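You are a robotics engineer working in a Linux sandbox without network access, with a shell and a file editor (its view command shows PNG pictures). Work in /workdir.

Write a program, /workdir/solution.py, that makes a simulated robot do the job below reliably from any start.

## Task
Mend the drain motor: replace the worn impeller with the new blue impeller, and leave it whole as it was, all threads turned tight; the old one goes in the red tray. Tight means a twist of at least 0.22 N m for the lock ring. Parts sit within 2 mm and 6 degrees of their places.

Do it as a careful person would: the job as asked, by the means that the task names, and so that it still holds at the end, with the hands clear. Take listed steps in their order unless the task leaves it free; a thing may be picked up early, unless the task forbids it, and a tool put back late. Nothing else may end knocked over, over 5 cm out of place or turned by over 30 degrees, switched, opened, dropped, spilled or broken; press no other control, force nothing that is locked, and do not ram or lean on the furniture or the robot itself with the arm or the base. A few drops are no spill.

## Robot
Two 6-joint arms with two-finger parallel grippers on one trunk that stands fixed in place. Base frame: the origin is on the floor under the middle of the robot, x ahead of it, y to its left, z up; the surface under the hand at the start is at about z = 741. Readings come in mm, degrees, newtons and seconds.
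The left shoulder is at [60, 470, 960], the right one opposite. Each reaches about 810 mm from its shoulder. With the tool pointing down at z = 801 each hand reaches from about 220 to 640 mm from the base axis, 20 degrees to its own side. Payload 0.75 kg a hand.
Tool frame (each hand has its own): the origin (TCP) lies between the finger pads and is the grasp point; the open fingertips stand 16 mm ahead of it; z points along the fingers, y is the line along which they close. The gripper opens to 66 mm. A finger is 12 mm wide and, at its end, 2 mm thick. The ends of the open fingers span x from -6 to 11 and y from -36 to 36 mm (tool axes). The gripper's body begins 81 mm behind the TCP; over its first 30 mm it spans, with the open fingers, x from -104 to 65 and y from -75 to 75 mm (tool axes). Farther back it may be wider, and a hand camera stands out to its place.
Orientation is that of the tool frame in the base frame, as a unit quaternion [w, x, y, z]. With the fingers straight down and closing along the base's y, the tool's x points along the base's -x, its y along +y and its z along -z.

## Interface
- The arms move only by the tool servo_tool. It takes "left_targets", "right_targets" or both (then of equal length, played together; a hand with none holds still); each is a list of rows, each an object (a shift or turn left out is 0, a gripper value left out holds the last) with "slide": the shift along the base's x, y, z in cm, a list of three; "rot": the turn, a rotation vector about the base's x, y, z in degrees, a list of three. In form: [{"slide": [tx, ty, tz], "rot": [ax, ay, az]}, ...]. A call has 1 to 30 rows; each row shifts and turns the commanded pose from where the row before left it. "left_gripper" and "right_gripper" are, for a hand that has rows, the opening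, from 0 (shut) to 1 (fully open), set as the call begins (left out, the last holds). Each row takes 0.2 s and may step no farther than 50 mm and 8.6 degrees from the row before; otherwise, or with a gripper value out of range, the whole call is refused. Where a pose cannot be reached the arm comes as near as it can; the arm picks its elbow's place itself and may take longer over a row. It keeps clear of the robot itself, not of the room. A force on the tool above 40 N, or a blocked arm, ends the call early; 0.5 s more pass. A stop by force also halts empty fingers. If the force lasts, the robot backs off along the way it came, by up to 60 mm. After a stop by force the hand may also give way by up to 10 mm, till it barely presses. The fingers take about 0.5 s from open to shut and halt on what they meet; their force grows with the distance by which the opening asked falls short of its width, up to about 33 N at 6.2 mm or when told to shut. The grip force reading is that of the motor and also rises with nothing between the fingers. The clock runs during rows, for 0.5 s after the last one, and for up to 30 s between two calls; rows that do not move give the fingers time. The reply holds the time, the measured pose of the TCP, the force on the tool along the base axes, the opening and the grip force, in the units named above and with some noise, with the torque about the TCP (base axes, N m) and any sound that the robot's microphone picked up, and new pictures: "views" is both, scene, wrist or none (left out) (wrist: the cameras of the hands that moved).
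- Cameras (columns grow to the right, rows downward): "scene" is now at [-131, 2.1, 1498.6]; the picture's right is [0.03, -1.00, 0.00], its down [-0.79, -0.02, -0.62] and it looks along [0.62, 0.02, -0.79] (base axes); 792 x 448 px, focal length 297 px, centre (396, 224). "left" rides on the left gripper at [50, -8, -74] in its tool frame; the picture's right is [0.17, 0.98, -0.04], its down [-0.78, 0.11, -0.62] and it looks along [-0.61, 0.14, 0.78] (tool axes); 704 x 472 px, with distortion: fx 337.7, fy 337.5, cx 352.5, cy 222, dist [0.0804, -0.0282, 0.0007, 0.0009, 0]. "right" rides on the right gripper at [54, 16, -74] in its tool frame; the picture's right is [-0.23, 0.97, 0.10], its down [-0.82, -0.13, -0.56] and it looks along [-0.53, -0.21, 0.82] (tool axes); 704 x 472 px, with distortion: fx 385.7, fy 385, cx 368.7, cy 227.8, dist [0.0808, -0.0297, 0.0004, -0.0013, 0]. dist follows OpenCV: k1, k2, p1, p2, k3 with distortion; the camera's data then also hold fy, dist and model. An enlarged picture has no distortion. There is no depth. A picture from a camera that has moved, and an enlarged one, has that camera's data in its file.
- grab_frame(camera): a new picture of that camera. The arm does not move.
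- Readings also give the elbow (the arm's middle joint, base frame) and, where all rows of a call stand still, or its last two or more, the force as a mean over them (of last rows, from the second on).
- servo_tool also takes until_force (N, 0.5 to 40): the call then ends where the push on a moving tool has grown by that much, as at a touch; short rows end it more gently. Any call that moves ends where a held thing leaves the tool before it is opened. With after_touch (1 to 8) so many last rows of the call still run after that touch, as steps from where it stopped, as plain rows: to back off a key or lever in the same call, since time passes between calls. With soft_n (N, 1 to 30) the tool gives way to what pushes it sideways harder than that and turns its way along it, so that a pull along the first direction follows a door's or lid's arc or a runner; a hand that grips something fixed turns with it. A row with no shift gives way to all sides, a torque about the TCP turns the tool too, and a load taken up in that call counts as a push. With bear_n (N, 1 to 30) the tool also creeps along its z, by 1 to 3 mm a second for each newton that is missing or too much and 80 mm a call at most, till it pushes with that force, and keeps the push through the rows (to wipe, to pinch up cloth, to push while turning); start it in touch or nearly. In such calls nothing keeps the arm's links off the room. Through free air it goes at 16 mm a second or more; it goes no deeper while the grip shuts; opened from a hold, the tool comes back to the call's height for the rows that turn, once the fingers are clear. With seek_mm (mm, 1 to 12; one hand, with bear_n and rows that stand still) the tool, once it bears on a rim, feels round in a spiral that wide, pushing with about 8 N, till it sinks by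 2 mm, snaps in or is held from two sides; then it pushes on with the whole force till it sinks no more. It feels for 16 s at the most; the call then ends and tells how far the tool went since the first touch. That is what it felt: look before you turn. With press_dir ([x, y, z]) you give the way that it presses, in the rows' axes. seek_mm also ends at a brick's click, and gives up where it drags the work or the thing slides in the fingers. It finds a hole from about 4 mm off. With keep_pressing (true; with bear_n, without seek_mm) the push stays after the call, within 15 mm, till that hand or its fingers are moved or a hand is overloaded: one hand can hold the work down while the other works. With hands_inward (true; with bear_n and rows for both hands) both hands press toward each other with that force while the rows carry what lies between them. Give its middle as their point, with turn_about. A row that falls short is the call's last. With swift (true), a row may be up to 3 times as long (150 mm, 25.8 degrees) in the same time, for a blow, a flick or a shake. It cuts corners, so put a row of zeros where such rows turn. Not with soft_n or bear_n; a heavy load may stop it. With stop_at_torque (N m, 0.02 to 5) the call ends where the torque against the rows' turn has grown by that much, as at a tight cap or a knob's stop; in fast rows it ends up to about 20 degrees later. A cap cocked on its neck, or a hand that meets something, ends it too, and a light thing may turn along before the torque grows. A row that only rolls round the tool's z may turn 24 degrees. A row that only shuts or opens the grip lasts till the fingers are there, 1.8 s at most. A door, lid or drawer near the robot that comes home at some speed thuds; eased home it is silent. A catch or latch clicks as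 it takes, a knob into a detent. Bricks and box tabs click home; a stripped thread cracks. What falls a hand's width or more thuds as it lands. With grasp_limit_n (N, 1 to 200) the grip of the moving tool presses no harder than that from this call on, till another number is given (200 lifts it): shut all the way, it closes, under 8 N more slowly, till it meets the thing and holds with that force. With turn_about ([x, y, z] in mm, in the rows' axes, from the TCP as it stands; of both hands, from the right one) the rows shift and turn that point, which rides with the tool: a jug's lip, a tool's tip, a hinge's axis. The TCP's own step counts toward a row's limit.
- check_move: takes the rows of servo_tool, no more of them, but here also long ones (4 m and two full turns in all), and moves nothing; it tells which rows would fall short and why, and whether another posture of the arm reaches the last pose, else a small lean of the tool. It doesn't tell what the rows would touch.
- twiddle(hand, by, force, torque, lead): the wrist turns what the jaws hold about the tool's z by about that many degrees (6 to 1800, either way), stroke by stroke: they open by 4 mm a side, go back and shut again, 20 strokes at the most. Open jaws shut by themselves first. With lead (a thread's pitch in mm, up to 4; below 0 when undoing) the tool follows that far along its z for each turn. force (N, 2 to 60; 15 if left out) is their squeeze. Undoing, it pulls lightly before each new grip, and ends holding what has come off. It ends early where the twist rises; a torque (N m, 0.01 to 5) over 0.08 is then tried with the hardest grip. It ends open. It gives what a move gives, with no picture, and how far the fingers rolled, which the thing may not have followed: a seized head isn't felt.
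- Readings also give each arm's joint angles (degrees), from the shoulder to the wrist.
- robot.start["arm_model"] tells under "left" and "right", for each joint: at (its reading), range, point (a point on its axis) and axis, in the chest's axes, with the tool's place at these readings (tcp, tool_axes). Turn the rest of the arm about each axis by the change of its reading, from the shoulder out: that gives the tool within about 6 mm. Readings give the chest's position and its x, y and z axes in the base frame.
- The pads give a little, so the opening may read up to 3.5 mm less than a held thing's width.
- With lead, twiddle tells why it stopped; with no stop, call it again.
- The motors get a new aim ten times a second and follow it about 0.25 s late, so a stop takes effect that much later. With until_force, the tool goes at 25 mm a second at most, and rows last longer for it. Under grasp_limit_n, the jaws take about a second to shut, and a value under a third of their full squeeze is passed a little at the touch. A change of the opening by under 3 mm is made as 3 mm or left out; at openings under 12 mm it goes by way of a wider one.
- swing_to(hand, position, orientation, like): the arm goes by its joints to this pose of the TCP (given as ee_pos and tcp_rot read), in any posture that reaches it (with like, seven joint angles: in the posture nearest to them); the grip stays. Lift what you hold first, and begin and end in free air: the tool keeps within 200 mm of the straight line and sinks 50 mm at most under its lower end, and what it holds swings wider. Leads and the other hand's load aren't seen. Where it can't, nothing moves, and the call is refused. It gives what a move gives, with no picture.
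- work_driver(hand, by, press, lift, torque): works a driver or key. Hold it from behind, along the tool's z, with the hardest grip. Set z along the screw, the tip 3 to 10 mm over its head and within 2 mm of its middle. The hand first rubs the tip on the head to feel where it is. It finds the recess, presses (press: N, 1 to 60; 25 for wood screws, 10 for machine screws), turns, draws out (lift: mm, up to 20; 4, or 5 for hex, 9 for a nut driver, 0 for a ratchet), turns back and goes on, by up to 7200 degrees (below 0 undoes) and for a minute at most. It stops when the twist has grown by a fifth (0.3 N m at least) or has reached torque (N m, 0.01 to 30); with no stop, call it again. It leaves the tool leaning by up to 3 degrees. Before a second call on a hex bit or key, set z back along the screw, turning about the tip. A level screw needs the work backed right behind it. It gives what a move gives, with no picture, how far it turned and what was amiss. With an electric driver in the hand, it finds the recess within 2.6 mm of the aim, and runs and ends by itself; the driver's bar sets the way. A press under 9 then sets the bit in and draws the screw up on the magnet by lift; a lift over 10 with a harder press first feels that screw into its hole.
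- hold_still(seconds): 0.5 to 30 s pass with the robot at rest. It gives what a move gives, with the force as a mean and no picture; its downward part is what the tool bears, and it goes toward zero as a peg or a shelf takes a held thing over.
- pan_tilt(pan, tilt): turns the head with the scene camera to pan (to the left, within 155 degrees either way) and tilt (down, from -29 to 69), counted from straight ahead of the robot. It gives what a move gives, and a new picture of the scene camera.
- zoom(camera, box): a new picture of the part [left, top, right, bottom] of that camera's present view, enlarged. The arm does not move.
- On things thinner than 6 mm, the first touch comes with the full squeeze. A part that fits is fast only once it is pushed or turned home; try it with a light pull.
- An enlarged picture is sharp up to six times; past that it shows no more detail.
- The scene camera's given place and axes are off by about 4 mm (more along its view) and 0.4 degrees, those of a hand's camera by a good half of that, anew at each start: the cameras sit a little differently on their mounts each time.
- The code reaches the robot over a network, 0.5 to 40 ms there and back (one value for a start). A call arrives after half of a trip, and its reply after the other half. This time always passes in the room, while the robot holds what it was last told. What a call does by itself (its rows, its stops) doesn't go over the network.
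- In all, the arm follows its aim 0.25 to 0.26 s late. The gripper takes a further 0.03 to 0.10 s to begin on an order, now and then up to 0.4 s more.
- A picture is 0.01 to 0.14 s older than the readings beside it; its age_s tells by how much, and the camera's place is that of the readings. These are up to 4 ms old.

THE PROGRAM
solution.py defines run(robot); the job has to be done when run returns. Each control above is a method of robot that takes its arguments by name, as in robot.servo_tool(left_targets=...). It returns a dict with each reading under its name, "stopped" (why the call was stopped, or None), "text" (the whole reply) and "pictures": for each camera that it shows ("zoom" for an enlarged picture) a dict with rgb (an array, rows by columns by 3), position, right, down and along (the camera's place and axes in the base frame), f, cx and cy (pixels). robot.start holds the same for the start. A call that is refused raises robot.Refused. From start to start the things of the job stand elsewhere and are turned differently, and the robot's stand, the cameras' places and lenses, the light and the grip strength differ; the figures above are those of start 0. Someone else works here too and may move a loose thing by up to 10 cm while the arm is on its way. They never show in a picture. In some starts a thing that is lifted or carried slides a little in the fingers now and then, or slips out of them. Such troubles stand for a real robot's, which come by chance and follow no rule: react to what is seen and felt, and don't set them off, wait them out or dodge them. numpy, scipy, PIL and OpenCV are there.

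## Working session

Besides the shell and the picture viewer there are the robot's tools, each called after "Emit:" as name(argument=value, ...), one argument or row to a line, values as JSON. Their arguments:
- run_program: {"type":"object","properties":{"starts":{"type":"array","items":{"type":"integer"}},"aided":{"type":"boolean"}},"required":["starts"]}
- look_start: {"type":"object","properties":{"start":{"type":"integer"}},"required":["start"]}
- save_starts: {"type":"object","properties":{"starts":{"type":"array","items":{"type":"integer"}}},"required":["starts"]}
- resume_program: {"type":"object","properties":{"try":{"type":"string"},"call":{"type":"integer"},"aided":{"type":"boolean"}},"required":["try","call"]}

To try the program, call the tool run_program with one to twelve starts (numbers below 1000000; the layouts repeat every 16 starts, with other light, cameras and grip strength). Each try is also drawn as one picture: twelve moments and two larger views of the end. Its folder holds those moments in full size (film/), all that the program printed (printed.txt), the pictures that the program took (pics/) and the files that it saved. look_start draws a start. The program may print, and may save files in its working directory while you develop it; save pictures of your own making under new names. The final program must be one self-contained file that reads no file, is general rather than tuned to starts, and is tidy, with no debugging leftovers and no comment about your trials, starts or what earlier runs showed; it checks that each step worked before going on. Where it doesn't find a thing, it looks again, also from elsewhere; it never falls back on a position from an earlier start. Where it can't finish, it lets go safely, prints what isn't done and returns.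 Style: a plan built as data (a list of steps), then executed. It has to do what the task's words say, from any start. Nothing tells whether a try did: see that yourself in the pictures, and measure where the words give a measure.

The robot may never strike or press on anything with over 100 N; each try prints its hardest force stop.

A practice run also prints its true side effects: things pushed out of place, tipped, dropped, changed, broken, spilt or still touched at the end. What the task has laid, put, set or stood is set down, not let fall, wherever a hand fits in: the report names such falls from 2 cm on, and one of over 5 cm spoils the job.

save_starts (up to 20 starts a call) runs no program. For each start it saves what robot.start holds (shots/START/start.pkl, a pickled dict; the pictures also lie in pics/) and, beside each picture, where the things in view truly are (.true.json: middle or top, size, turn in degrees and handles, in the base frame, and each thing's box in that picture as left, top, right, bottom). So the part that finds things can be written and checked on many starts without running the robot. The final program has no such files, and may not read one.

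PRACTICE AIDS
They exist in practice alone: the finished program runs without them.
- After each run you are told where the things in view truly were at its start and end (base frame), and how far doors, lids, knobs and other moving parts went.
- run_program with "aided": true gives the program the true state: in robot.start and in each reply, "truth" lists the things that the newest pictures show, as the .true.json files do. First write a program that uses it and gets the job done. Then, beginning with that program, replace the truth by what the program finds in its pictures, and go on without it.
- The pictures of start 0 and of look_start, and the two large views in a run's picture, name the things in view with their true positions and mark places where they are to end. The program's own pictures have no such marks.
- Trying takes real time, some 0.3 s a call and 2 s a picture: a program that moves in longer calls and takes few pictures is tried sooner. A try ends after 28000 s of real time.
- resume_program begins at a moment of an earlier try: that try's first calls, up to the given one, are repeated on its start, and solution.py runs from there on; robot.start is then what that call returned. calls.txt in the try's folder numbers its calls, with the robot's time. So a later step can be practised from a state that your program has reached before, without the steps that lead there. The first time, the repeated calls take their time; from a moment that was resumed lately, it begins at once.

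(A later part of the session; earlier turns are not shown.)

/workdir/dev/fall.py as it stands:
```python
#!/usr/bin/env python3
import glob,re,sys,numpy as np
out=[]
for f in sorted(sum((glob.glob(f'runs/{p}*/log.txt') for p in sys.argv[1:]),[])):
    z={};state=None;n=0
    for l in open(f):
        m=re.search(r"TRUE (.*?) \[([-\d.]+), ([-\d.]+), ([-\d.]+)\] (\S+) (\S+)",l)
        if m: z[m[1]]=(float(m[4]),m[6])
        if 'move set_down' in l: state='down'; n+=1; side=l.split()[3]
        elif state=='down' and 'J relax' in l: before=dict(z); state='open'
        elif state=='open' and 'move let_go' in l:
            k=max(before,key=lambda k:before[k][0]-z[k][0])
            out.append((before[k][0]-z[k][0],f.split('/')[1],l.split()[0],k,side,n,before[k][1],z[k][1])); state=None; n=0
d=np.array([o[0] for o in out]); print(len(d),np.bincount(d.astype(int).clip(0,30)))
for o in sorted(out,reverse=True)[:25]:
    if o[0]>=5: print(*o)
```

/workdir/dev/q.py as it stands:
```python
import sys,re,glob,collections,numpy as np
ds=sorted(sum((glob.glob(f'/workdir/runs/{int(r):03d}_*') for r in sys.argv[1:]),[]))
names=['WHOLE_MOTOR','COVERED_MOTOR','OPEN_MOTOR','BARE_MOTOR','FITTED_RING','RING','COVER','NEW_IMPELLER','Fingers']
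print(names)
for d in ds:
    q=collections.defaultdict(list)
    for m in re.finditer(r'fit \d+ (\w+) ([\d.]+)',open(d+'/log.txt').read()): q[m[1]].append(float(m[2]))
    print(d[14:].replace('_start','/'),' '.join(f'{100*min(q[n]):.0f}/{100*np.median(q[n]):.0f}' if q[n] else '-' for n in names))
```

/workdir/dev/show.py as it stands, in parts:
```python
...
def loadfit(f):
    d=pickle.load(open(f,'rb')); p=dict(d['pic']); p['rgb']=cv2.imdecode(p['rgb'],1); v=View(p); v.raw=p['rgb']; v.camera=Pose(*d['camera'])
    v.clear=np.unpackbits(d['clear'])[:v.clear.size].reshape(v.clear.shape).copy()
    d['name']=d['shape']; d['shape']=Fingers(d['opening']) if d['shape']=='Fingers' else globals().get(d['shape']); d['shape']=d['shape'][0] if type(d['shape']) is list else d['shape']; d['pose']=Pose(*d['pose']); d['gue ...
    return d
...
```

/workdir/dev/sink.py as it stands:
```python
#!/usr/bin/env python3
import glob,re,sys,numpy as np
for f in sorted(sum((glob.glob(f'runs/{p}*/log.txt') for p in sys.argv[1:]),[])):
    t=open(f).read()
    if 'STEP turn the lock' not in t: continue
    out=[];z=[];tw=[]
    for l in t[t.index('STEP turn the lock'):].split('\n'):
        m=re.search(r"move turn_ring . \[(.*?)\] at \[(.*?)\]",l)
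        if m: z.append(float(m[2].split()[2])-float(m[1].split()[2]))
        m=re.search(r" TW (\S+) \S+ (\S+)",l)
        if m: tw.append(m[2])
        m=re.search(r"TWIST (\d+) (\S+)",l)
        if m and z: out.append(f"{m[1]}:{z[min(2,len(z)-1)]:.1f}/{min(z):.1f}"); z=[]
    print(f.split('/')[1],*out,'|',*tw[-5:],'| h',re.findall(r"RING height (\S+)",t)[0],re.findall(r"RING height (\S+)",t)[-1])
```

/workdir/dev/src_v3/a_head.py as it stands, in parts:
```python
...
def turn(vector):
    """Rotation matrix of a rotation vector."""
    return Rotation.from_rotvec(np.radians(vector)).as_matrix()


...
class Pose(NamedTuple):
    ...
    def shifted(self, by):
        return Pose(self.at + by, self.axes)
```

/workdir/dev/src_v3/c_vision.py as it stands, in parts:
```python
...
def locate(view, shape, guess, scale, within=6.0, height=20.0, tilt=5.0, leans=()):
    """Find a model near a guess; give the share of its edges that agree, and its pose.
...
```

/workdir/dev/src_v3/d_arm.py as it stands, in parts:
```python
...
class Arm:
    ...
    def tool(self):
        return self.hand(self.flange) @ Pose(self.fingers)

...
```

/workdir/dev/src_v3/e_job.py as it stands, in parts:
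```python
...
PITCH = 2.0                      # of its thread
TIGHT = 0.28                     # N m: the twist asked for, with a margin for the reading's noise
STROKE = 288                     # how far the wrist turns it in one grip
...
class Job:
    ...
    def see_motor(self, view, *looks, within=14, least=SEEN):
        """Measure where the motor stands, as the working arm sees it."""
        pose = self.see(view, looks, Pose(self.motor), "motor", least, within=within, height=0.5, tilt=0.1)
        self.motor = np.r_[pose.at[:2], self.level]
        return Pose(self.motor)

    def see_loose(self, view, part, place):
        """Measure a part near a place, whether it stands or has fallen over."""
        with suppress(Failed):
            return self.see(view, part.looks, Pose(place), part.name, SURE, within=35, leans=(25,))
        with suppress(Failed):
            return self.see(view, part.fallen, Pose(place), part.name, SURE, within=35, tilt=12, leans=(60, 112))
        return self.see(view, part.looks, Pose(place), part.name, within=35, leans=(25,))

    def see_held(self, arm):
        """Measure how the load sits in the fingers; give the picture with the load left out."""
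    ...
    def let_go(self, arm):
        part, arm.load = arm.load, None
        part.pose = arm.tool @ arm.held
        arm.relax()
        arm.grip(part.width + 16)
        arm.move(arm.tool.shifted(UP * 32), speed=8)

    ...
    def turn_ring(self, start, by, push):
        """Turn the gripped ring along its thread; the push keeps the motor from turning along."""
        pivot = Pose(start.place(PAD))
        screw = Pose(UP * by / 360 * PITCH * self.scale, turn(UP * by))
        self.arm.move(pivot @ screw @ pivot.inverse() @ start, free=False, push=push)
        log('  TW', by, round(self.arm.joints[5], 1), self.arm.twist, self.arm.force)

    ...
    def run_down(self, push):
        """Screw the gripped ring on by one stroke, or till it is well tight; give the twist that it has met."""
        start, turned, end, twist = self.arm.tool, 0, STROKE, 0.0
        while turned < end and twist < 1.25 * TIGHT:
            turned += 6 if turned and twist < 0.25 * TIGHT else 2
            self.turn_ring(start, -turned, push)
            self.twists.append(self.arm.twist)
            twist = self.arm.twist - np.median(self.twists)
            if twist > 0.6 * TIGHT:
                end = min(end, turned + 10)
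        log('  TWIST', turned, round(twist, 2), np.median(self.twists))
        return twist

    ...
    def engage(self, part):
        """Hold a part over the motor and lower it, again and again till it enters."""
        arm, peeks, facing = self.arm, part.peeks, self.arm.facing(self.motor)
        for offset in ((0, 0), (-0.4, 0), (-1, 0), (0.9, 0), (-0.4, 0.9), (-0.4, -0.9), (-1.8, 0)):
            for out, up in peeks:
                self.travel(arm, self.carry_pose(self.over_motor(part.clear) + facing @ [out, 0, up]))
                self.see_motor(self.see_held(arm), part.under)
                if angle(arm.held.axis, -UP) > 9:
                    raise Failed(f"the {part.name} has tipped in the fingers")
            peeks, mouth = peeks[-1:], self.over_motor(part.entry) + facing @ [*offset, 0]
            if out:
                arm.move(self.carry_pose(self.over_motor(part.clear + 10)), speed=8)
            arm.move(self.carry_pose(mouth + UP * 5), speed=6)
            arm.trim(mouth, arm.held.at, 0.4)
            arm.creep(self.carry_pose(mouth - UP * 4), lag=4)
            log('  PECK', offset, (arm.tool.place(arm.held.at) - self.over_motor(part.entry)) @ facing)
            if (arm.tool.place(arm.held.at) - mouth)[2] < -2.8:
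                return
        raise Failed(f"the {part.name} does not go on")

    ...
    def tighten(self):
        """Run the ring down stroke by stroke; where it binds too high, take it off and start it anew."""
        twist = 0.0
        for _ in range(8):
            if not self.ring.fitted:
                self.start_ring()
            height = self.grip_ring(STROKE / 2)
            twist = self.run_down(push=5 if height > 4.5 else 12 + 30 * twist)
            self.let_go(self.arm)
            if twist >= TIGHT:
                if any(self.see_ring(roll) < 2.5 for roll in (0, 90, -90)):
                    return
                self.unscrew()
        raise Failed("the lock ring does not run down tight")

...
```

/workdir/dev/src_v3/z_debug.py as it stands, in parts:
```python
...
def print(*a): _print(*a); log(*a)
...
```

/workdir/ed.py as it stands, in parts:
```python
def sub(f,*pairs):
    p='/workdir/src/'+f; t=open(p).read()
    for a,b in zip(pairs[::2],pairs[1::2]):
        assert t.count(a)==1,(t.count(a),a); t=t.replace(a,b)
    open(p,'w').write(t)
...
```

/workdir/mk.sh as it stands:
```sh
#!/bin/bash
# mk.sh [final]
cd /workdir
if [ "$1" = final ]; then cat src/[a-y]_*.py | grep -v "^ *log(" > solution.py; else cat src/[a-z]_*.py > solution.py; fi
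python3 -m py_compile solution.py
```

View /workdir/pics/m.png

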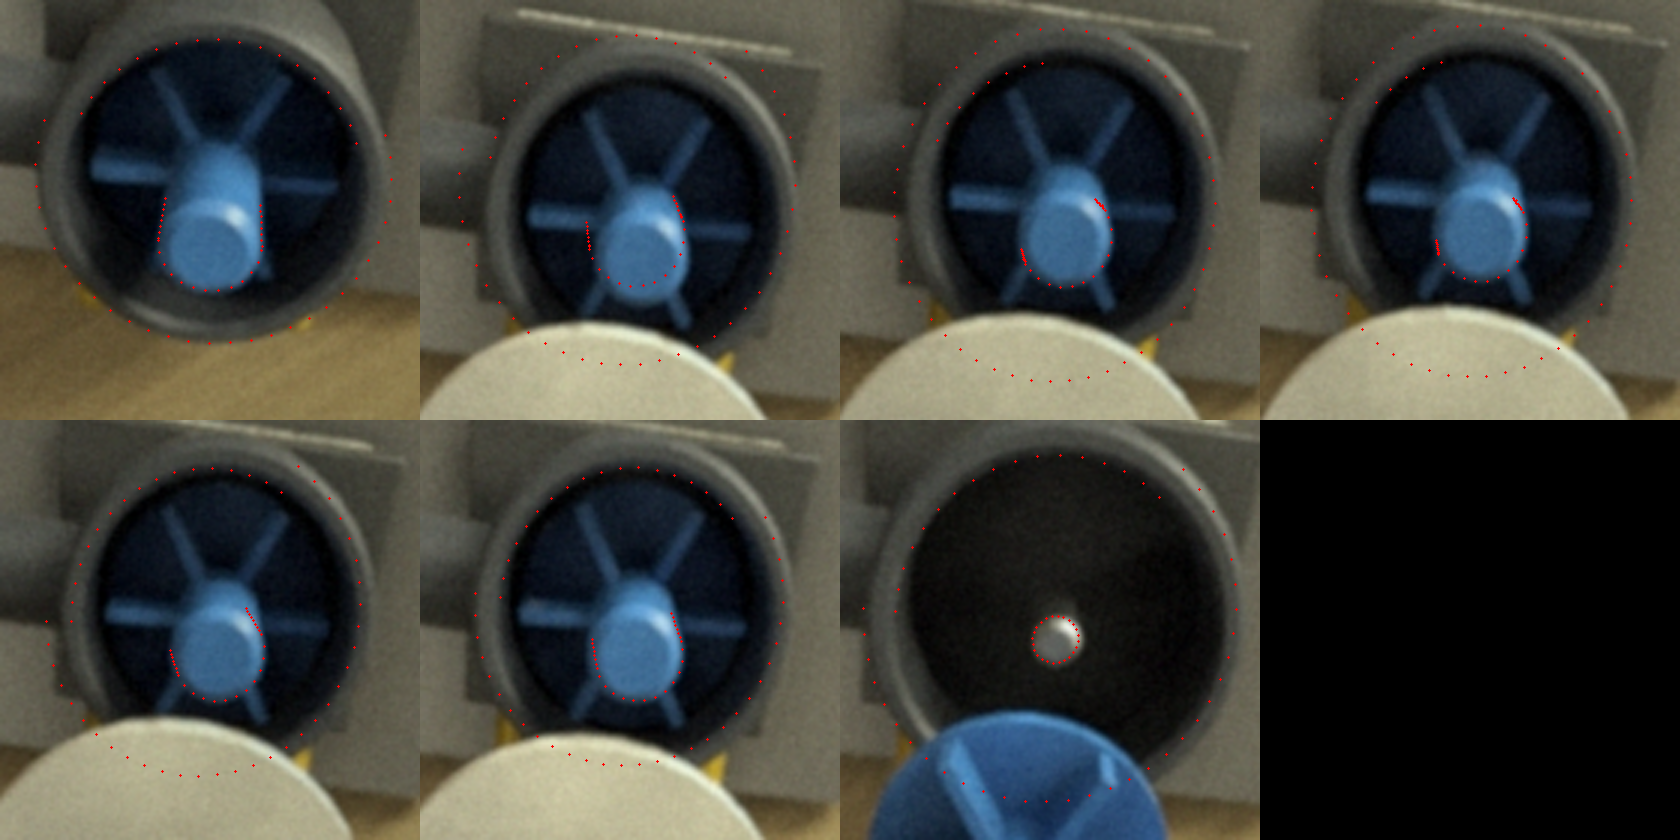

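```bash
cd /workdir && cat > solution.py <<'EOF'
def run(robot):
    def show(tag, r):
        extra = [l for l in r["text"].split("\n") if l and not l.startswith(("time_s", "left", "right", "chest", "head"))]
        print(tag, r["left_joint angles"][6], r["left_gripper_width"], r["left_wrist_torque"][2], [t["yaw"] for t in r.get("truth") or [] if t["name"] in ("drain motor", "lock ring")], *extra)
    show("start", robot.start)
    for k in range(10):
        show(k, robot.servo_tool(left_targets=[{"rot": [0, 0, -2]}, {}]))
EOF
```

```text
(no output)
```

Emit:
resume_program(
  try="068_start912004",
  call=535,
  aided=true,
)

```text
start 912004: the program ran to its end; ended at 885 s after 10 calls; force stops 0; side effects: dp ring is still touched; picture: runs/070_start912004/film.png
truly, at the start (base frame, mm): drain motor middle [397.0, 197.0, 799.0], turned -76.0 degrees; blue impeller middle [576.0, -1.0, 781.0], turned 150.0 degrees; pump cover middle [397.0, 197.0, 845.0], turned -76.0 degrees; lock ring middle [397.0, 197.0, 831.0], turned -76.0 degrees; worn impeller middle [397.0, 197.0, 830.0], turned -76.0 degrees; scrap top [433.0, -13.0, 769.0], turned -174.0 degrees; red tray middle [433.0, -13.0, 776.0], turned -174.0 degrees; drain motor parts board middle [444.0, 189.0, 765.0], turned -86.0 degrees; drain motor leaflet middle [743.0, 105.0, 887.0], turned -95.0 degrees
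truly, at the end (base frame, mm): drain motor middle [394.0, 200.0, 799.0], turned -81.0 degrees; pump cover middle [394.0, 200.0, 845.0], turned -82.0 degrees; lock ring middle [394.0, 200.0, 831.0], turned -18.0 degrees; worn impeller middle [437.0, -12.0, 785.0], turned -84.0 degrees; scrap top [433.0, -13.0, 769.0], turned -174.0 degrees; drain motor parts board middle [444.0, 189.0, 765.0], turned -86.0 degrees; red tray middle [433.0, -13.0, 776.0], turned -174.0 degrees; drain motor leaflet middle [743.0, 105.0, 887.0], turned -95.0 degrees
start 67.1 52.9 0.5 [-81.0, -10.0]
0 65.2 52.9 0.6 [-81.0, -11.0]
1 64.2 52.9 0.77 [-81.0, -12.0]
2 62.3 52.9 0.93 [-81.0, -14.0]
3 60.3 52.9 0.95 [-81.0, -15.0]
4 58.8 52.9 1.1 [-81.0, -16.0]
5 56.6 53.2 0.95 [-81.0, -17.0]
6 55.3 53.2 1.14 [-81.0, -17.0]
7 52.9 53.5 0.87 [-81.0, -18.0]
8 50.9 53.8 0.9 [-81.0, -18.0]
9 48.7 53.8 0.76 [-81.0, -18.0]
```

```bash
cd /workdir && cat > /tmp/e5.py <<'EOF'
from ed import *
sub('e_job.py',
'''        """Screw the gripped ring on by one stroke, or till it is well tight; give the twist that it has met."""
        start, turned, end, twist = self.arm.tool, 0, STROKE, 0.0
        while turned < end and twist < 1.25 * TIGHT:
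            turned += 6 if turned and twist < 0.25 * TIGHT else 2
            self.turn_ring(start, -turned, push)
''',
'''        """Screw the gripped ring on by one stroke, or till it is well tight; give the twist that it has met.

        The stroke ends early if the fingers slide down the ring, before they can catch on the pump's outlet.
        """
        start, turned, end, twist, slid = self.arm.tool, 0, STROKE, 0.0, 0.0
        while turned < end and twist < 1.25 * TIGHT and slid < 3:
            turned += 6 if turned >= 6 and twist < 0.25 * TIGHT else 2
            self.turn_ring(start, -turned, push)
            slid = (start.at - self.arm.tool.at)[2] - turned / 360 * PITCH
''',
'''        """Run the ring down stroke by stroke; where it binds too high, take it off and start it anew."""
        twist = 0.0
        for _ in range(8):
''',
'''        """Run the ring down till two grips in a row find it tight; where it binds too high, start it anew."""
        twist = 0.0
        for _ in range(14):
''',
'''            twist = self.run_down(push=5 if height > 4.5 else 12 + 30 * twist)
            self.let_go(self.arm)
            if twist >= TIGHT:
''',
'''            before, twist = twist, self.run_down(push=14 if height < 4.5 and twist > TIGHT / 2 else 5)
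            self.let_go(self.arm)
            if min(before, twist) >= TIGHT:
''')
EOF
PYTHONPATH=. python3 /tmp/e5.py && ./mk.sh && grep -n "slid" solution.py
```

```text
583:            rows = [{"slide": ((b.at - a.at) / 10).tolist(), "rot": turn_of(b.axes @ a.axes.T).tolist()}
1111:        The stroke ends early if the fingers slide down the ring, before they can catch on the pump's outlet.
1113:        start, turned, end, twist, slid = self.arm.tool, 0, STROKE, 0.0, 0.0
1114:        while turned < end and twist < 1.25 * TIGHT and slid < 3:
1117:            slid = (start.at - self.arm.tool.at)[2] - turned / 360 * PITCH
1140:    def slide_motor(self, to):
1263:            self.slide_motor(self.motor - self.arm.facing(self.motor)[:, 0] * beyond)
1337:            self.slide_motor(self.motor_home)
```

Emit:
run_program(
  starts=[976011,528006,42],
  aided=true,
)

```text
start 976011: the program ran to its end; ended at 1159 s after 668 calls; force stops 0; side effects: none; picture: runs/071_start976011/film.png
truly, at the start (base frame, mm): drain motor middle [352.0, 206.0, 801.0], turned -127.0 degrees; blue impeller middle [500.0, -27.0, 782.0], turned -162.0 degrees; pump cover middle [352.0, 206.0, 850.0], turned -127.0 degrees; lock ring middle [352.0, 206.0, 835.0], turned -127.0 degrees; worn impeller middle [352.0, 206.0, 834.0], turned -127.0 degrees; scrap top [369.0, -29.0, 769.0], turned 126.0 degrees; red tray middle [369.0, -29.0, 776.0], turned 126.0 degrees; drain motor parts board middle [393.0, 175.0, 764.0], turned -82.0 degrees
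truly, at the end (base frame, mm): drain motor middle [352.0, 206.0, 801.0], turned -127.0 degrees; blue impeller middle [352.0, 206.0, 834.0], turned -122.0 degrees; pump cover middle [352.0, 206.0, 850.0], turned -122.0 degrees; lock ring middle [352.0, 206.0, 835.0], turned -130.0 degrees; worn impeller middle [369.0, -32.0, 786.0], turned -131.0 degrees; scrap top [369.0, -29.0, 769.0], turned 126.0 degrees; drain motor parts board middle [393.0, 175.0, 764.0], turned -82.0 degrees
The drain motor is mended.

start 528006: the program ran to its end; ended at 1062 s after 608 calls; force stops 0; side effects: none; picture: runs/071_start528006/film.png
truly, at the start (base frame, mm): drain motor middle [419.0, 71.0, 788.0], turned -95.0 degrees; blue impeller middle [504.0, -54.0, 770.0], turned 156.0 degrees; pump cover middle [419.0, 71.0, 835.0], turned -95.0 degrees; lock ring middle [419.0, 71.0, 821.0], turned -95.0 degrees; worn impeller middle [419.0, 71.0, 820.0], turned -95.0 degrees; scrap top [411.0, -136.0, 757.0], turned 121.0 degrees; red tray middle [411.0, -136.0, 764.0], turned 121.0 degrees; drain motor parts board middle [359.0, 65.0, 753.0], turned -84.0 degrees; drain motor leaflet middle [685.0, -42.0, 875.0], turned -83.0 degrees
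truly, at the end (base frame, mm): drain motor middle [418.0, 72.0, 788.0], turned -94.0 degrees; blue impeller middle [418.0, 72.0, 820.0], turned -170.0 degrees; pump cover middle [417.0, 72.0, 835.0], turned -95.0 degrees; lock ring middle [418.0, 72.0, 821.0], turned 65.0 degrees; worn impeller middle [411.0, -136.0, 774.0], turned -108.0 degrees; scrap top [411.0, -135.0, 757.0], turned 121.0 degrees; red tray middle [411.0, -135.0, 764.0], turned 121.0 degrees
The drain motor is mended.

start 42: the program ran to its end; ended at 1178 s after 709 calls; force stops 0; side effects: none; picture: runs/071_start42/film.png
truly, at the start (base frame, mm): drain motor middle [446.0, 67.0, 785.0], turned -96.0 degrees; blue impeller middle [554.0, -214.0, 766.0], turned 103.0 degrees; pump cover middle [446.0, 67.0, 832.0], turned -96.0 degrees; lock ring middle [446.0, 67.0, 818.0], turned -96.0 degrees; scrap top [385.0, -178.0, 753.0], turned 63.0 degrees; red tray middle [385.0, -178.0, 760.0], turned 63.0 degrees; drain motor parts board middle [485.0, -6.0, 749.0], turned -103.0 degrees
truly, at the end (base frame, mm): drain motor middle [443.0, 65.0, 785.0], turned -95.0 degrees; blue impeller middle [443.0, 65.0, 817.0], turned 148.0 degrees; pump cover middle [443.0, 65.0, 832.0], turned -94.0 degrees; lock ring middle [443.0, 65.0, 818.0], turned 2.0 degrees; worn impeller middle [391.0, -166.0, 770.0], turned -110.0 degrees; scrap top [386.0, -177.0, 753.0], turned 63.0 degrees; red tray middle [386.0, -177.0, 760.0], turned 63.0 degrees
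The drain motor is mended.
```

```bash
cd /workdir; dev/sink.py 071; for r in runs/071*; do grep TWIST $r/log.txt | tail -2 | tr '\n' ';'; done; echo; dev/fall.py 071; python3 dev/q.py 71; grep -E "CAL|OPEN_MOTOR|BARE_MOTOR|PRESS|STEP|PECK" runs/071_start976011/log.txt | cut -c1-150; cat dev/show.py; python3 dev/show.py runs/071_start976011/fits/*OPEN_MOTOR* runs/071_start976011/fits/*BARE_MOTOR*
```

```text
071_start42 288:-0.8/-2.0 288:-0.2/-1.0 290:-0.3/-2.9 288:-0.2/-2.1 44:-0.3/-0.5 2:-0.4/-0.4 | 0.12 0.12 0.39 0.49 0.6 | h 61.7 61.9
071_start528006 288:-0.1/-0.8 288:0.0/-0.6 288:0.1/-0.8 272:-0.1/-1.1 2:0.0/0.0 | 0.14 0.16 0.45 0.61 0.7 | h 62.5 62.4
071_start976011 288:0.0/-0.7 288:-0.1/-0.8 288:0.1/-0.9 288:-0.1/-1.1 154:-0.1/-0.4 2:-0.4/-0.4 | 0.16 0.21 0.33 0.5 0.57 | h 62.5 62.6
690   TWIST 44 0.39 0.1;701   TWIST 2 0.5 0.1;589   TWIST 272 0.5 0.11;600   TWIST 2 0.59 0.11;646   TWIST 154 0.37 0.13;660   TWIST 2 0.44 0.13;
13 [10  3]
['WHOLE_MOTOR', 'COVERED_MOTOR', 'OPEN_MOTOR', 'BARE_MOTOR', 'FITTED_RING', 'RING', 'COVER', 'NEW_IMPELLER', 'Fingers']
071/42 70/76 66/80 59/64 64/64 27/50 - 58/65 58/69 73/85
071/528006 65/70 57/76 50/53 47/47 29/40 - 54/70 60/70 69/76
071/976011 49/52 46/60 31/40 38/38 25/37 - 10/42 53/67 50/69
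0 STEP find the motor
22 CAL [353.8 203.  764. ] 1.004 lean [-2.8  0.9  2.1] mount [-1.  -0.1 -1.7]
22 STEP have the motor within reach
22 STEP map the bench
29 STEP unscrew the lock ring and set it aside
110 STEP lift off the pump cover and set it aside
136 STEP lay the worn impeller in the red tray
141   fit 34 OPEN_MOTOR 0.43 [353.1 202.6 765. ] d [-1.3  0.5  1.1] tilt [-0. -0.]
188 STEP push the blue impeller onto the shaft
238   fit 44 BARE_MOTOR 0.38 [352.8 203.  764. ] d [-0.2  0.4  0.1] tilt [-0.  0.]
255   PECK (0, 0) [ 1.1 -0.3 -7.1]
275   PRESS [-0.4  0.   0.2] 27.5
279   fit 45 OPEN_MOTOR 0.40 [352.9 203.2 765. ] d [0.1 0.2 1. ] tilt [-0.  0.]
279 STEP put the pump cover back
305   fit 53 OPEN_MOTOR 0.31 [353.6 202.8 764.2] d [ 0.6 -0.5  0.3] tilt [-0.  0.]
318   PECK (0, 0) [ 0.2 -0.1 -4.1]
327 STEP put the lock ring back
357   PECK (0, 0) [-0.2 -0.8 -4. ]
365 STEP turn the lock ring tight
665 STEP leave the motor in its place, with the hands clear
import sys,pickle,glob
for f in ('a_head','b_shapes','c_vision'): exec(open(f'/workdir/src/{f}.py').read())
np.set_printoptions(precision=2,suppress=True,linewidth=200)
def loadfit(f):
    d=pickle.load(open(f,'rb')); p=dict(d['pic']); p['rgb']=cv2.imdecode(p['rgb'],1); v=View(p); v.raw=p['rgb']; v.camera=Pose(*d['camera'])
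    v.clear=np.unpackbits(d['clear'])[:v.clear.size].reshape(v.clear.shape).copy()
    d['name']=d['shape']; d['shape']=Fingers(d['opening']) if d['shape']=='Fingers' else globals().get(d['shape']); d['shape']=d['shape'][0] if type(d['shape']) is list else d['shape']; d['pose']=Pose(*d['pose']); d['guess']=Pose(*d['guess']); d['view']=v; d['f']=f
    return d
def overlay(d,size=380,full=False):
    v=d['view']; P,n=v.outline(d['shape'],d['pose'],d['scale']); uv=v.project(P)
    e,found,clear=nearest_edges(v,v.rgb@np.float32(d['shape'].tone),P,n,2); good=(found>0.2)&(length(e-uv)<0.8)
    c=(uv.min(0)+uv.max(0))/2; h=(uv.max(0)-uv.min(0)).max()/2+20
    if full: c=v.centre; h=v.rgb.shape[1]/2
    k=size/2/h; M=np.array([[k,0,size/2-k*c[0]],[0,k,size/2-k*c[1]]])
    im=(255*(v.raw[...,::-1]/255.)**0.7).astype(np.uint8); im[(v.clear>0)&(cv2.erode(v.clear,None)==0)]=(255,0,255)
    im=cv2.warpAffine(im,M,(size,size),flags=cv2.INTER_CUBIC)
    for p,g,cl in zip(uv,good,clear):
        if cl: cv2.circle(im,tuple(np.round((M@[*p,1])*16).astype(int).tolist()),20,(0,255,0) if g else (0,0,255),-1,cv2.LINE_AA,4)
    cv2.putText(im,d['f'].split('_start')[-1].replace('fits/','')[:-4][:26]+' %.2f'%d['q'],(2,12),0,0.42,(0,255,255),1,cv2.LINE_AA)
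    return im
def sheet(ims,cols=4,out='/workdir/pics/m.png'):
    ims=ims+[ims[0]*0]*(-len(ims)%cols); cv2.imwrite(out,np.vstack([np.hstack(ims[i:i+cols]) for i in range(0,len(ims),cols)]))
if __name__=='__main__':
    fs=[a for a in sys.argv[1:] if a[0]!='-']; D=[loadfit(f) for f in fs]
    if '-r' in sys.argv:
        for d in D: d['q'],d['pose']=locate(d['view'],d['shape'],d['guess'],d['scale'],*d['a'],**d['k'])
    sheet([overlay(d,380 if len(D)<9 else 280,'-f' in sys.argv) for d in D],min(4,len(D)) if len(D)<9 else 5)
```

View /workdir/pics/m.png

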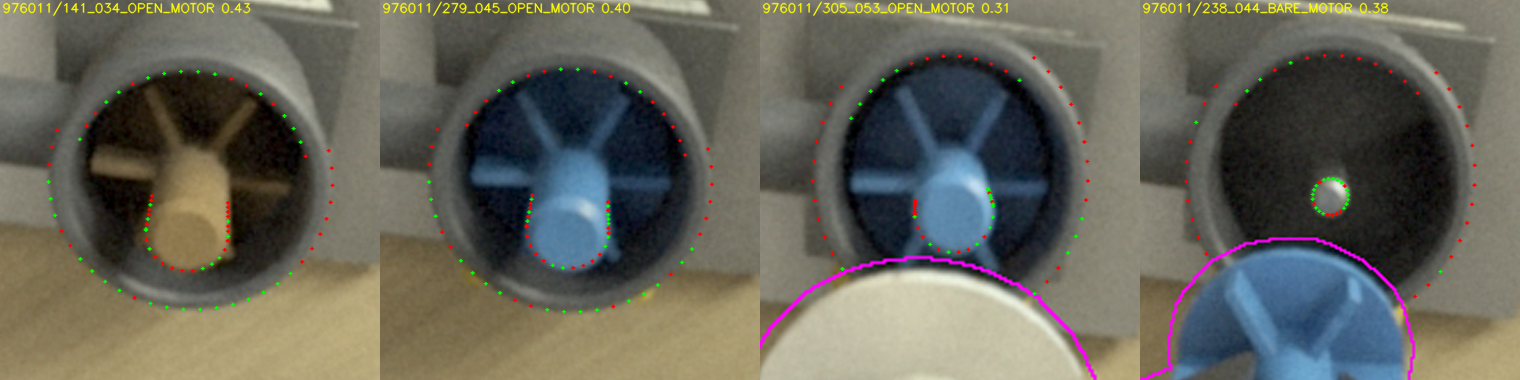

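```bash
cd /workdir && cat > /tmp/n.py <<'EOF'
import sys; sys.path.insert(0,'/workdir/dev')
from show import *
rng=np.random.default_rng(0)
fs=[f for r in ('066','067','071') for f in glob.glob(f'/workdir/runs/{r}_*/fits/*_MOTOR.pkl') if 'OPEN' in f or 'BARE' in f]
res={'OPEN_MOTOR':[], 'BARE_MOTOR':[]}; right=[]
for f in fs:
    d=loadfit(f)
    if d['q']<0.3: continue
    right.append(locate(d['view'],d['shape'],Pose(d['pose'].at+[1,1,0]),d['scale'],within=3,height=.5,tilt=.1)[0])
    for k in range(6):
        off=turn(UP*rng.uniform(0,360))[0]*rng.uniform(15,70)
        res[d['name']].append(locate(d['view'],d['shape'],d['guess'].shifted(off),d['scale'],within=3,height=.5,tilt=.1)[0])
print('right',np.sort(right)[:8])
for k,v in res.items(): print(k,len(v),np.percentile(v,[50,90,95,99,100]))
EOF
python3 /tmp/n.py
```

```text
right [0.25 0.3  0.36 0.39 0.4  0.4  0.4  0.43]
OPEN_MOTOR 204 [0.08 0.15 0.17 0.22 0.25]
BARE_MOTOR 84 [0.06 0.13 0.15 0.17 0.17]
```

```bash
cd /workdir && cat > /tmp/e6.py <<'EOF'
from ed import *
sub('e_job.py',
'''    def see_loose(self, view, part, place):''',
'''    def follow_motor(self, view, look):
        """Measure the motor anew; a faint fit will do where it bears out the last measurement."""
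        with suppress(Failed):
            return self.see_motor(view, look)
        return self.see_motor(view, look, within=3, least=0.2)

    def see_loose(self, view, part, place):''',
'''                self.see_motor(self.see_held(arm), part.under)''',
'''                self.follow_motor(self.see_held(arm), part.under)''')
EOF
PYTHONPATH=. python3 /tmp/e6.py && ./mk.sh final && cp solution.py dev/final_v4.py && cp -r src dev/src_v4 && awk 'length>120' solution.py | wc -l; grep -cE "^ *log\(|truth|pickle" solution.py; diff dev/final_v3.py solution.py | grep '^>' ; tail -12 solution.py
```

```text
0
0
>     def follow_motor(self, view, look):
>         """Measure the motor anew; a faint fit will do where it bears out the last measurement."""
>         with suppress(Failed):
>             return self.see_motor(view, look)
>         return self.see_motor(view, look, within=3, least=0.2)
> 
>         """Screw the gripped ring on by one stroke, or till it is well tight; give the twist that it has met.
> 
>         The stroke ends early if the fingers slide down the ring, before they can catch on the pump's outlet.
>         """
>         start, turned, end, twist, slid = self.arm.tool, 0, STROKE, 0.0, 0.0
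>         while turned < end and twist < 1.25 * TIGHT and slid < 3:
>             turned += 6 if turned >= 6 and twist < 0.25 * TIGHT else 2
>             slid = (start.at - self.arm.tool.at)[2] - turned / 360 * PITCH
>                 self.follow_motor(self.see_held(arm), part.under)
>         """Run the ring down till two grips in a row find it tight; where it binds too high, start it anew."""
>         for _ in range(14):
>             before, twist = twist, self.run_down(push=14 if height < 4.5 and twist > TIGHT / 2 else 5)
>             if min(before, twist) >= TIGHT:
    return False


def run(robot):
    job = Job(robot)
    steps = plan(job)
    while steps and carry_out(job, steps[0]):
        steps.pop(0)
    for arm in job.arms:
        with suppress(Failed, robot.Refused):
            job.withdraw(arm)
    print("Not done: " + "; ".join(step.words for step in steps) if steps else "The drain motor is mended.")
```

Emit:
run_program(
  starts=[144012,592013,864014,272015,720000,384001,48002,944003,608004,208005,768006,400011],
)

```text
start 144012: the program ran to its end; ended at 1118 s after 664 calls; force stops 0; side effects: none; picture: runs/072_start144012/film.png
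truly, at the start (base frame, mm): drain motor middle [425.0, 3.0, 783.0], turned -89.0 degrees; blue impeller middle [471.0, -171.0, 765.0], turned 171.0 degrees; pump cover middle [425.0, 3.0, 830.0], turned -89.0 degrees; lock ring middle [425.0, 3.0, 816.0], turned -89.0 degrees; scrap top [370.0, -128.0, 753.0], turned -32.0 degrees; red tray middle [370.0, -128.0, 760.0], turned -32.0 degrees; drain motor parts board middle [384.0, 4.0, 748.0], turned -92.0 degrees; drain motor leaflet middle [666.0, -31.0, 871.0], turned -95.0 degrees
truly, at the end (base frame, mm): drain motor middle [422.0, 7.0, 783.0], turned -91.0 degrees; blue impeller middle [422.0, 6.0, 815.0], turned -158.0 degrees; pump cover middle [422.0, 6.0, 830.0], turned -95.0 degrees; lock ring middle [422.0, 7.0, 816.0], turned 79.0 degrees; worn impeller middle [374.0, -127.0, 769.0], turned -84.0 degrees; scrap top [370.0, -128.0, 753.0], turned -32.0 degrees; red tray middle [370.0, -128.0, 760.0], turned -32.0 degrees
The drain motor is mended.

start 592013: the program ran to its end; ended at 1128 s after 671 calls; force stops 0; side effects: none; picture: runs/072_start592013/film.png
truly, at the start (base frame, mm): drain motor middle [410.0, 37.0, 798.0], turned -118.0 degrees; blue impeller middle [474.0, -167.0, 779.0], turned 167.0 degrees; pump cover middle [410.0, 37.0, 846.0], turned -118.0 degrees; lock ring middle [410.0, 37.0, 832.0], turned -118.0 degrees; scrap top [323.0, -224.0, 766.0], turned 91.0 degrees; drain motor parts board middle [400.0, -14.0, 762.0], turned -99.0 degrees; red tray middle [323.0, -224.0, 773.0], turned 91.0 degrees
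truly, at the end (base frame, mm): drain motor middle [408.0, 38.0, 798.0], turned -120.0 degrees; blue impeller middle [408.0, 38.0, 830.0], turned -153.0 degrees; pump cover middle [408.0, 38.0, 846.0], turned -123.0 degrees; lock ring middle [408.0, 38.0, 832.0], turned -40.0 degrees; worn impeller middle [320.0, -234.0, 783.0], turned -129.0 degrees; scrap top [323.0, -224.0, 766.0], turned 91.0 degrees; red tray middle [323.0, -224.0, 773.0], turned 91.0 degrees
The drain motor is mended.

start 864014: the program ran to its end; ended at 904 s after 550 calls; force stops 0; side effects: none; picture: runs/072_start864014/film.png
truly, at the start (base frame, mm): drain motor middle [421.0, 207.0, 798.0], turned -105.0 degrees; blue impeller middle [477.0, 131.0, 780.0], turned 140.0 degrees; pump cover middle [421.0, 207.0, 844.0], turned -105.0 degrees; lock ring middle [421.0, 207.0, 830.0], turned -105.0 degrees; scrap top [381.0, 76.0, 768.0], turned 93.0 degrees; red tray middle [381.0, 76.0, 775.0], turned 93.0 degrees; drain motor leaflet middle [613.0, 356.0, 887.0], turned -71.0 degrees; drain motor parts board middle [360.0, 242.0, 764.0], turned -75.0 degrees
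truly, at the end (base frame, mm): drain motor middle [418.0, 210.0, 798.0], turned -105.0 degrees; blue impeller middle [418.0, 210.0, 829.0], turned 132.0 degrees; pump cover middle [417.0, 210.0, 844.0], turned -111.0 degrees; lock ring middle [418.0, 210.0, 830.0], turned -121.0 degrees; worn impeller middle [382.0, 75.0, 784.0], turned -119.0 degrees; scrap top [381.0, 76.0, 768.0], turned 93.0 degrees; drain motor parts board middle [360.0, 242.0, 764.0], turned -75.0 degrees; drain motor leaflet middle [613.0, 356.0, 887.0], turned -71.0 degrees; red tray middle [381.0, 76.0, 775.0], turned 93.0 degrees
The drain motor is mended.

start 272015: the program ran to its end; ended at 1149 s after 662 calls; force stops 0; side effects: none; picture: runs/072_start272015/film.png
truly, at the start (base frame, mm): drain motor middle [453.0, 111.0, 785.0], turned -118.0 degrees; blue impeller middle [617.0, 104.0, 767.0], turned 61.0 degrees; pump cover middle [453.0, 111.0, 833.0], turned -118.0 degrees; lock ring middle [453.0, 111.0, 819.0], turned -118.0 degrees; scrap top [477.0, -61.0, 754.0], turned 8.0 degrees; red tray middle [477.0, -61.0, 761.0], turned 8.0 degrees; drain motor parts board middle [475.0, 135.0, 749.0], turned -81.0 degrees
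truly, at the end (base frame, mm): drain motor middle [451.0, 110.0, 785.0], turned -117.0 degrees; blue impeller middle [451.0, 110.0, 818.0], turned 57.0 degrees; pump cover middle [451.0, 110.0, 833.0], turned -117.0 degrees; lock ring middle [451.0, 110.0, 819.0], turned -113.0 degrees; worn impeller middle [472.0, -56.0, 771.0], turned -127.0 degrees; scrap top [477.0, -61.0, 754.0], turned 8.0 degrees; drain motor parts board middle [475.0, 135.0, 749.0], turned -81.0 degrees
The drain motor is mended.

start 720000: the program ran to its end; ended at 989 s after 583 calls; force stops 0; side effects: none; picture: runs/072_start720000/film.png
truly, at the start (base frame, mm): drain motor middle [390.0, 101.0, 786.0], turned -80.0 degrees; blue impeller middle [516.0, -56.0, 768.0], turned -17.0 degrees; pump cover middle [390.0, 101.0, 833.0], turned -80.0 degrees; lock ring middle [390.0, 101.0, 819.0], turned -80.0 degrees; worn impeller middle [390.0, 101.0, 818.0], turned -80.0 degrees; scrap top [388.0, -94.0, 755.0], turned -19.0 degrees; red tray middle [388.0, -94.0, 762.0], turned -19.0 degrees; drain motor parts board middle [381.0, 61.0, 751.0], turned -93.0 degrees; drain motor leaflet middle [705.0, 67.0, 873.0], turned -92.0 degrees
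truly, at the end (base frame, mm): drain motor middle [388.0, 103.0, 786.0], turned -82.0 degrees; blue impeller middle [388.0, 102.0, 818.0], turned 16.0 degrees; pump cover middle [388.0, 103.0, 833.0], turned -85.0 degrees; lock ring middle [388.0, 103.0, 819.0], turned -147.0 degrees; worn impeller middle [386.0, -87.0, 772.0], turned -90.0 degrees; scrap top [388.0, -93.0, 755.0], turned -19.0 degrees; red tray middle [388.0, -93.0, 762.0], turned -19.0 degrees
The drain motor is mended.

start 384001: the program ran to its end; ended at 1139 s after 675 calls; force stops 0; side effects: none; picture: runs/072_start384001/film.png
truly, at the start (base frame, mm): drain motor middle [389.0, 30.0, 798.0], turned -96.0 degrees; blue impeller middle [538.0, -71.0, 780.0], turned -11.0 degrees; pump cover middle [389.0, 30.0, 845.0], turned -96.0 degrees; lock ring middle [389.0, 30.0, 831.0], turned -96.0 degrees; scrap top [378.0, -159.0, 768.0], turned -104.0 degrees; drain motor parts board middle [440.0, 49.0, 763.0], turned -106.0 degrees; red tray middle [378.0, -159.0, 775.0], turned -104.0 degrees; drain motor leaflet middle [744.0, 40.0, 886.0], turned -100.0 degrees
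truly, at the end (base frame, mm): drain motor middle [385.0, 33.0, 798.0], turned -97.0 degrees; blue impeller middle [385.0, 33.0, 829.0], turned 17.0 degrees; pump cover middle [385.0, 33.0, 845.0], turned -100.0 degrees; lock ring middle [385.0, 33.0, 831.0], turned -85.0 degrees; worn impeller middle [385.0, -149.0, 784.0], turned -107.0 degrees; scrap top [378.0, -159.0, 768.0], turned -104.0 degrees; red tray middle [378.0, -159.0, 775.0], turned -104.0 degrees
The drain motor is mended.

start 48002: the program ran to its end; ended at 991 s after 595 calls; force stops 0; side effects: none; picture: runs/072_start48002/film.png
truly, at the start (base frame, mm): drain motor middle [365.0, 91.0, 785.0], turned -54.0 degrees; blue impeller middle [516.0, 51.0, 767.0], turned 129.0 degrees; pump cover middle [365.0, 91.0, 832.0], turned -54.0 degrees; lock ring middle [365.0, 91.0, 818.0], turned -54.0 degrees; scrap top [405.0, -123.0, 754.0], turned 114.0 degrees; red tray middle [405.0, -123.0, 761.0], turned 114.0 degrees; drain motor parts board middle [389.0, 92.0, 750.0], turned -83.0 degrees; drain motor leaflet middle [708.0, 47.0, 873.0], turned -84.0 degrees
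truly, at the end (base frame, mm): drain motor middle [364.0, 91.0, 785.0], turned -52.0 degrees; blue impeller middle [364.0, 91.0, 817.0], turned 120.0 degrees; pump cover middle [364.0, 92.0, 832.0], turned -53.0 degrees; lock ring middle [364.0, 91.0, 818.0], turned -107.0 degrees; worn impeller middle [412.0, -118.0, 771.0], turned -71.0 degrees; scrap top [405.0, -123.0, 754.0], turned 114.0 degrees; red tray middle [405.0, -123.0, 761.0], turned 114.0 degrees; drain motor parts board middle [389.0, 92.0, 750.0], turned -83.0 degrees
The drain motor is mended.

start 944003: the program ran to its end; ended at 1096 s after 659 calls; force stops 0; side effects: none; picture: runs/072_start944003/film.png
truly, at the start (base frame, mm): drain motor middle [429.0, 96.0, 786.0], turned -88.0 degrees; blue impeller middle [542.0, -87.0, 764.0], turned -101.0 degrees; pump cover middle [429.0, 96.0, 834.0], turned -88.0 degrees; lock ring middle [429.0, 96.0, 820.0], turned -88.0 degrees; scrap top [346.0, -164.0, 756.0], turned 89.0 degrees; red tray middle [346.0, -164.0, 763.0], turned 89.0 degrees; drain motor parts board middle [387.0, 29.0, 751.0], turned -91.0 degrees; drain motor leaflet middle [692.0, 108.0, 874.0], turned -87.0 degrees
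truly, at the end (base frame, mm): drain motor middle [426.0, 100.0, 786.0], turned -91.0 degrees; blue impeller middle [426.0, 100.0, 818.0], turned -72.0 degrees; pump cover middle [426.0, 100.0, 834.0], turned -91.0 degrees; lock ring middle [426.0, 100.0, 820.0], turned 90.0 degrees; worn impeller middle [355.0, -159.0, 772.0], turned -104.0 degrees; scrap top [346.0, -163.0, 756.0], turned 89.0 degrees; red tray middle [346.0, -163.0, 763.0], turned 89.0 degrees
The drain motor is mended.

start 608004: the program ran to its end; ended at 988 s after 601 calls; force stops 0; side effects: none; picture: runs/072_start608004/film.png
truly, at the start (base frame, mm): drain motor middle [397.0, 197.0, 799.0], turned -76.0 degrees; blue impeller middle [576.0, -1.0, 781.0], turned 150.0 degrees; pump cover middle [397.0, 197.0, 845.0], turned -76.0 degrees; lock ring middle [397.0, 197.0, 831.0], turned -76.0 degrees; scrap top [433.0, -13.0, 769.0], turned -174.0 degrees; red tray middle [433.0, -13.0, 776.0], turned -174.0 degrees; drain motor parts board middle [444.0, 189.0, 765.0], turned -86.0 degrees; drain motor leaflet middle [743.0, 105.0, 887.0], turned -95.0 degrees
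truly, at the end (base frame, mm): drain motor middle [395.0, 198.0, 799.0], turned -79.0 degrees; blue impeller middle [395.0, 197.0, 830.0], turned 151.0 degrees; pump cover middle [395.0, 197.0, 845.0], turned -83.0 degrees; lock ring middle [395.0, 198.0, 831.0], turned -100.0 degrees; worn impeller middle [436.0, -11.0, 785.0], turned -86.0 degrees; scrap top [433.0, -13.0, 769.0], turned -174.0 degrees; drain motor parts board middle [444.0, 189.0, 765.0], turned -86.0 degrees
The drain motor is mended.

start 208005: the program ran to its end; ended at 1102 s after 663 calls; force stops 0; side effects: none; picture: runs/072_start208005/film.png
truly, at the start (base frame, mm): drain motor middle [437.0, 121.0, 782.0], turned -148.0 degrees; blue impeller middle [566.0, -77.0, 763.0], turned -19.0 degrees; pump cover middle [437.0, 121.0, 831.0], turned -148.0 degrees; lock ring middle [437.0, 121.0, 816.0], turned -148.0 degrees; worn impeller middle [437.0, 121.0, 815.0], turned -148.0 degrees; scrap top [401.0, -61.0, 750.0], turned 164.0 degrees; red tray middle [401.0, -61.0, 757.0], turned 164.0 degrees; drain motor parts board middle [472.0, 149.0, 746.0], turned -95.0 degrees
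truly, at the end (base frame, mm): drain motor middle [438.0, 119.0, 782.0], turned -149.0 degrees; blue impeller middle [438.0, 119.0, 815.0], turned 16.0 degrees; pump cover middle [438.0, 119.0, 831.0], turned -150.0 degrees; lock ring middle [438.0, 119.0, 816.0], turned -140.0 degrees; worn impeller middle [404.0, -56.0, 767.0], turned -161.0 degrees; scrap top [401.0, -61.0, 750.0], turned 164.0 degrees; drain motor parts board middle [472.0, 149.0, 746.0], turned -95.0 degrees
The drain motor is mended.

start 768006: the program ran to its end; ended at 1019 s after 611 calls; force stops 0; side effects: none; picture: runs/072_start768006/film.png
truly, at the start (base frame, mm): drain motor middle [419.0, 71.0, 788.0], turned -95.0 degrees; blue impeller middle [504.0, -54.0, 770.0], turned 156.0 degrees; pump cover middle [419.0, 71.0, 835.0], turned -95.0 degrees; lock ring middle [419.0, 71.0, 821.0], turned -95.0 degrees; scrap top [411.0, -136.0, 757.0], turned 121.0 degrees; drain motor parts board middle [359.0, 65.0, 753.0], turned -84.0 degrees; red tray middle [411.0, -136.0, 764.0], turned 121.0 degrees; drain motor leaflet middle [685.0, -42.0, 875.0], turned -83.0 degrees
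truly, at the end (base frame, mm): drain motor middle [412.0, 72.0, 788.0], turned -93.0 degrees; blue impeller middle [413.0, 72.0, 820.0], turned -172.0 degrees; pump cover middle [412.0, 72.0, 835.0], turned -95.0 degrees; lock ring middle [412.0, 72.0, 821.0], turned 152.0 degrees; worn impeller middle [414.0, -136.0, 774.0], turned -109.0 degrees; scrap top [411.0, -135.0, 757.0], turned 121.0 degrees; red tray middle [411.0, -135.0, 764.0], turned 121.0 degrees
The drain motor is mended.

start 400011: the program ran to its end; ended at 1102 s after 659 calls; force stops 0; side effects: none; picture: runs/072_start400011/film.png
truly, at the start (base frame, mm): drain motor middle [352.0, 206.0, 801.0], turned -127.0 degrees; blue impeller middle [500.0, -27.0, 782.0], turned -162.0 degrees; pump cover middle [352.0, 206.0, 850.0], turned -127.0 degrees; lock ring middle [352.0, 206.0, 835.0], turned -127.0 degrees; worn impeller middle [352.0, 206.0, 834.0], turned -127.0 degrees; scrap top [369.0, -29.0, 769.0], turned 126.0 degrees; red tray middle [369.0, -29.0, 776.0], turned 126.0 degrees; drain motor parts board middle [393.0, 175.0, 764.0], turned -82.0 degrees; drain motor leaflet middle [699.0, 91.0, 887.0], turned -80.0 degrees
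truly, at the end (base frame, mm): drain motor middle [350.0, 209.0, 801.0], turned -129.0 degrees; blue impeller middle [350.0, 209.0, 834.0], turned -127.0 degrees; pump cover middle [350.0, 210.0, 850.0], turned -129.0 degrees; lock ring middle [350.0, 209.0, 835.0], turned -133.0 degrees; worn impeller middle [371.0, -33.0, 786.0], turned -143.0 degrees; scrap top [369.0, -29.0, 769.0], turned 126.0 degrees; drain motor parts board middle [393.0, 175.0, 764.0], turned -82.0 degrees
The drain motor is mended.
```

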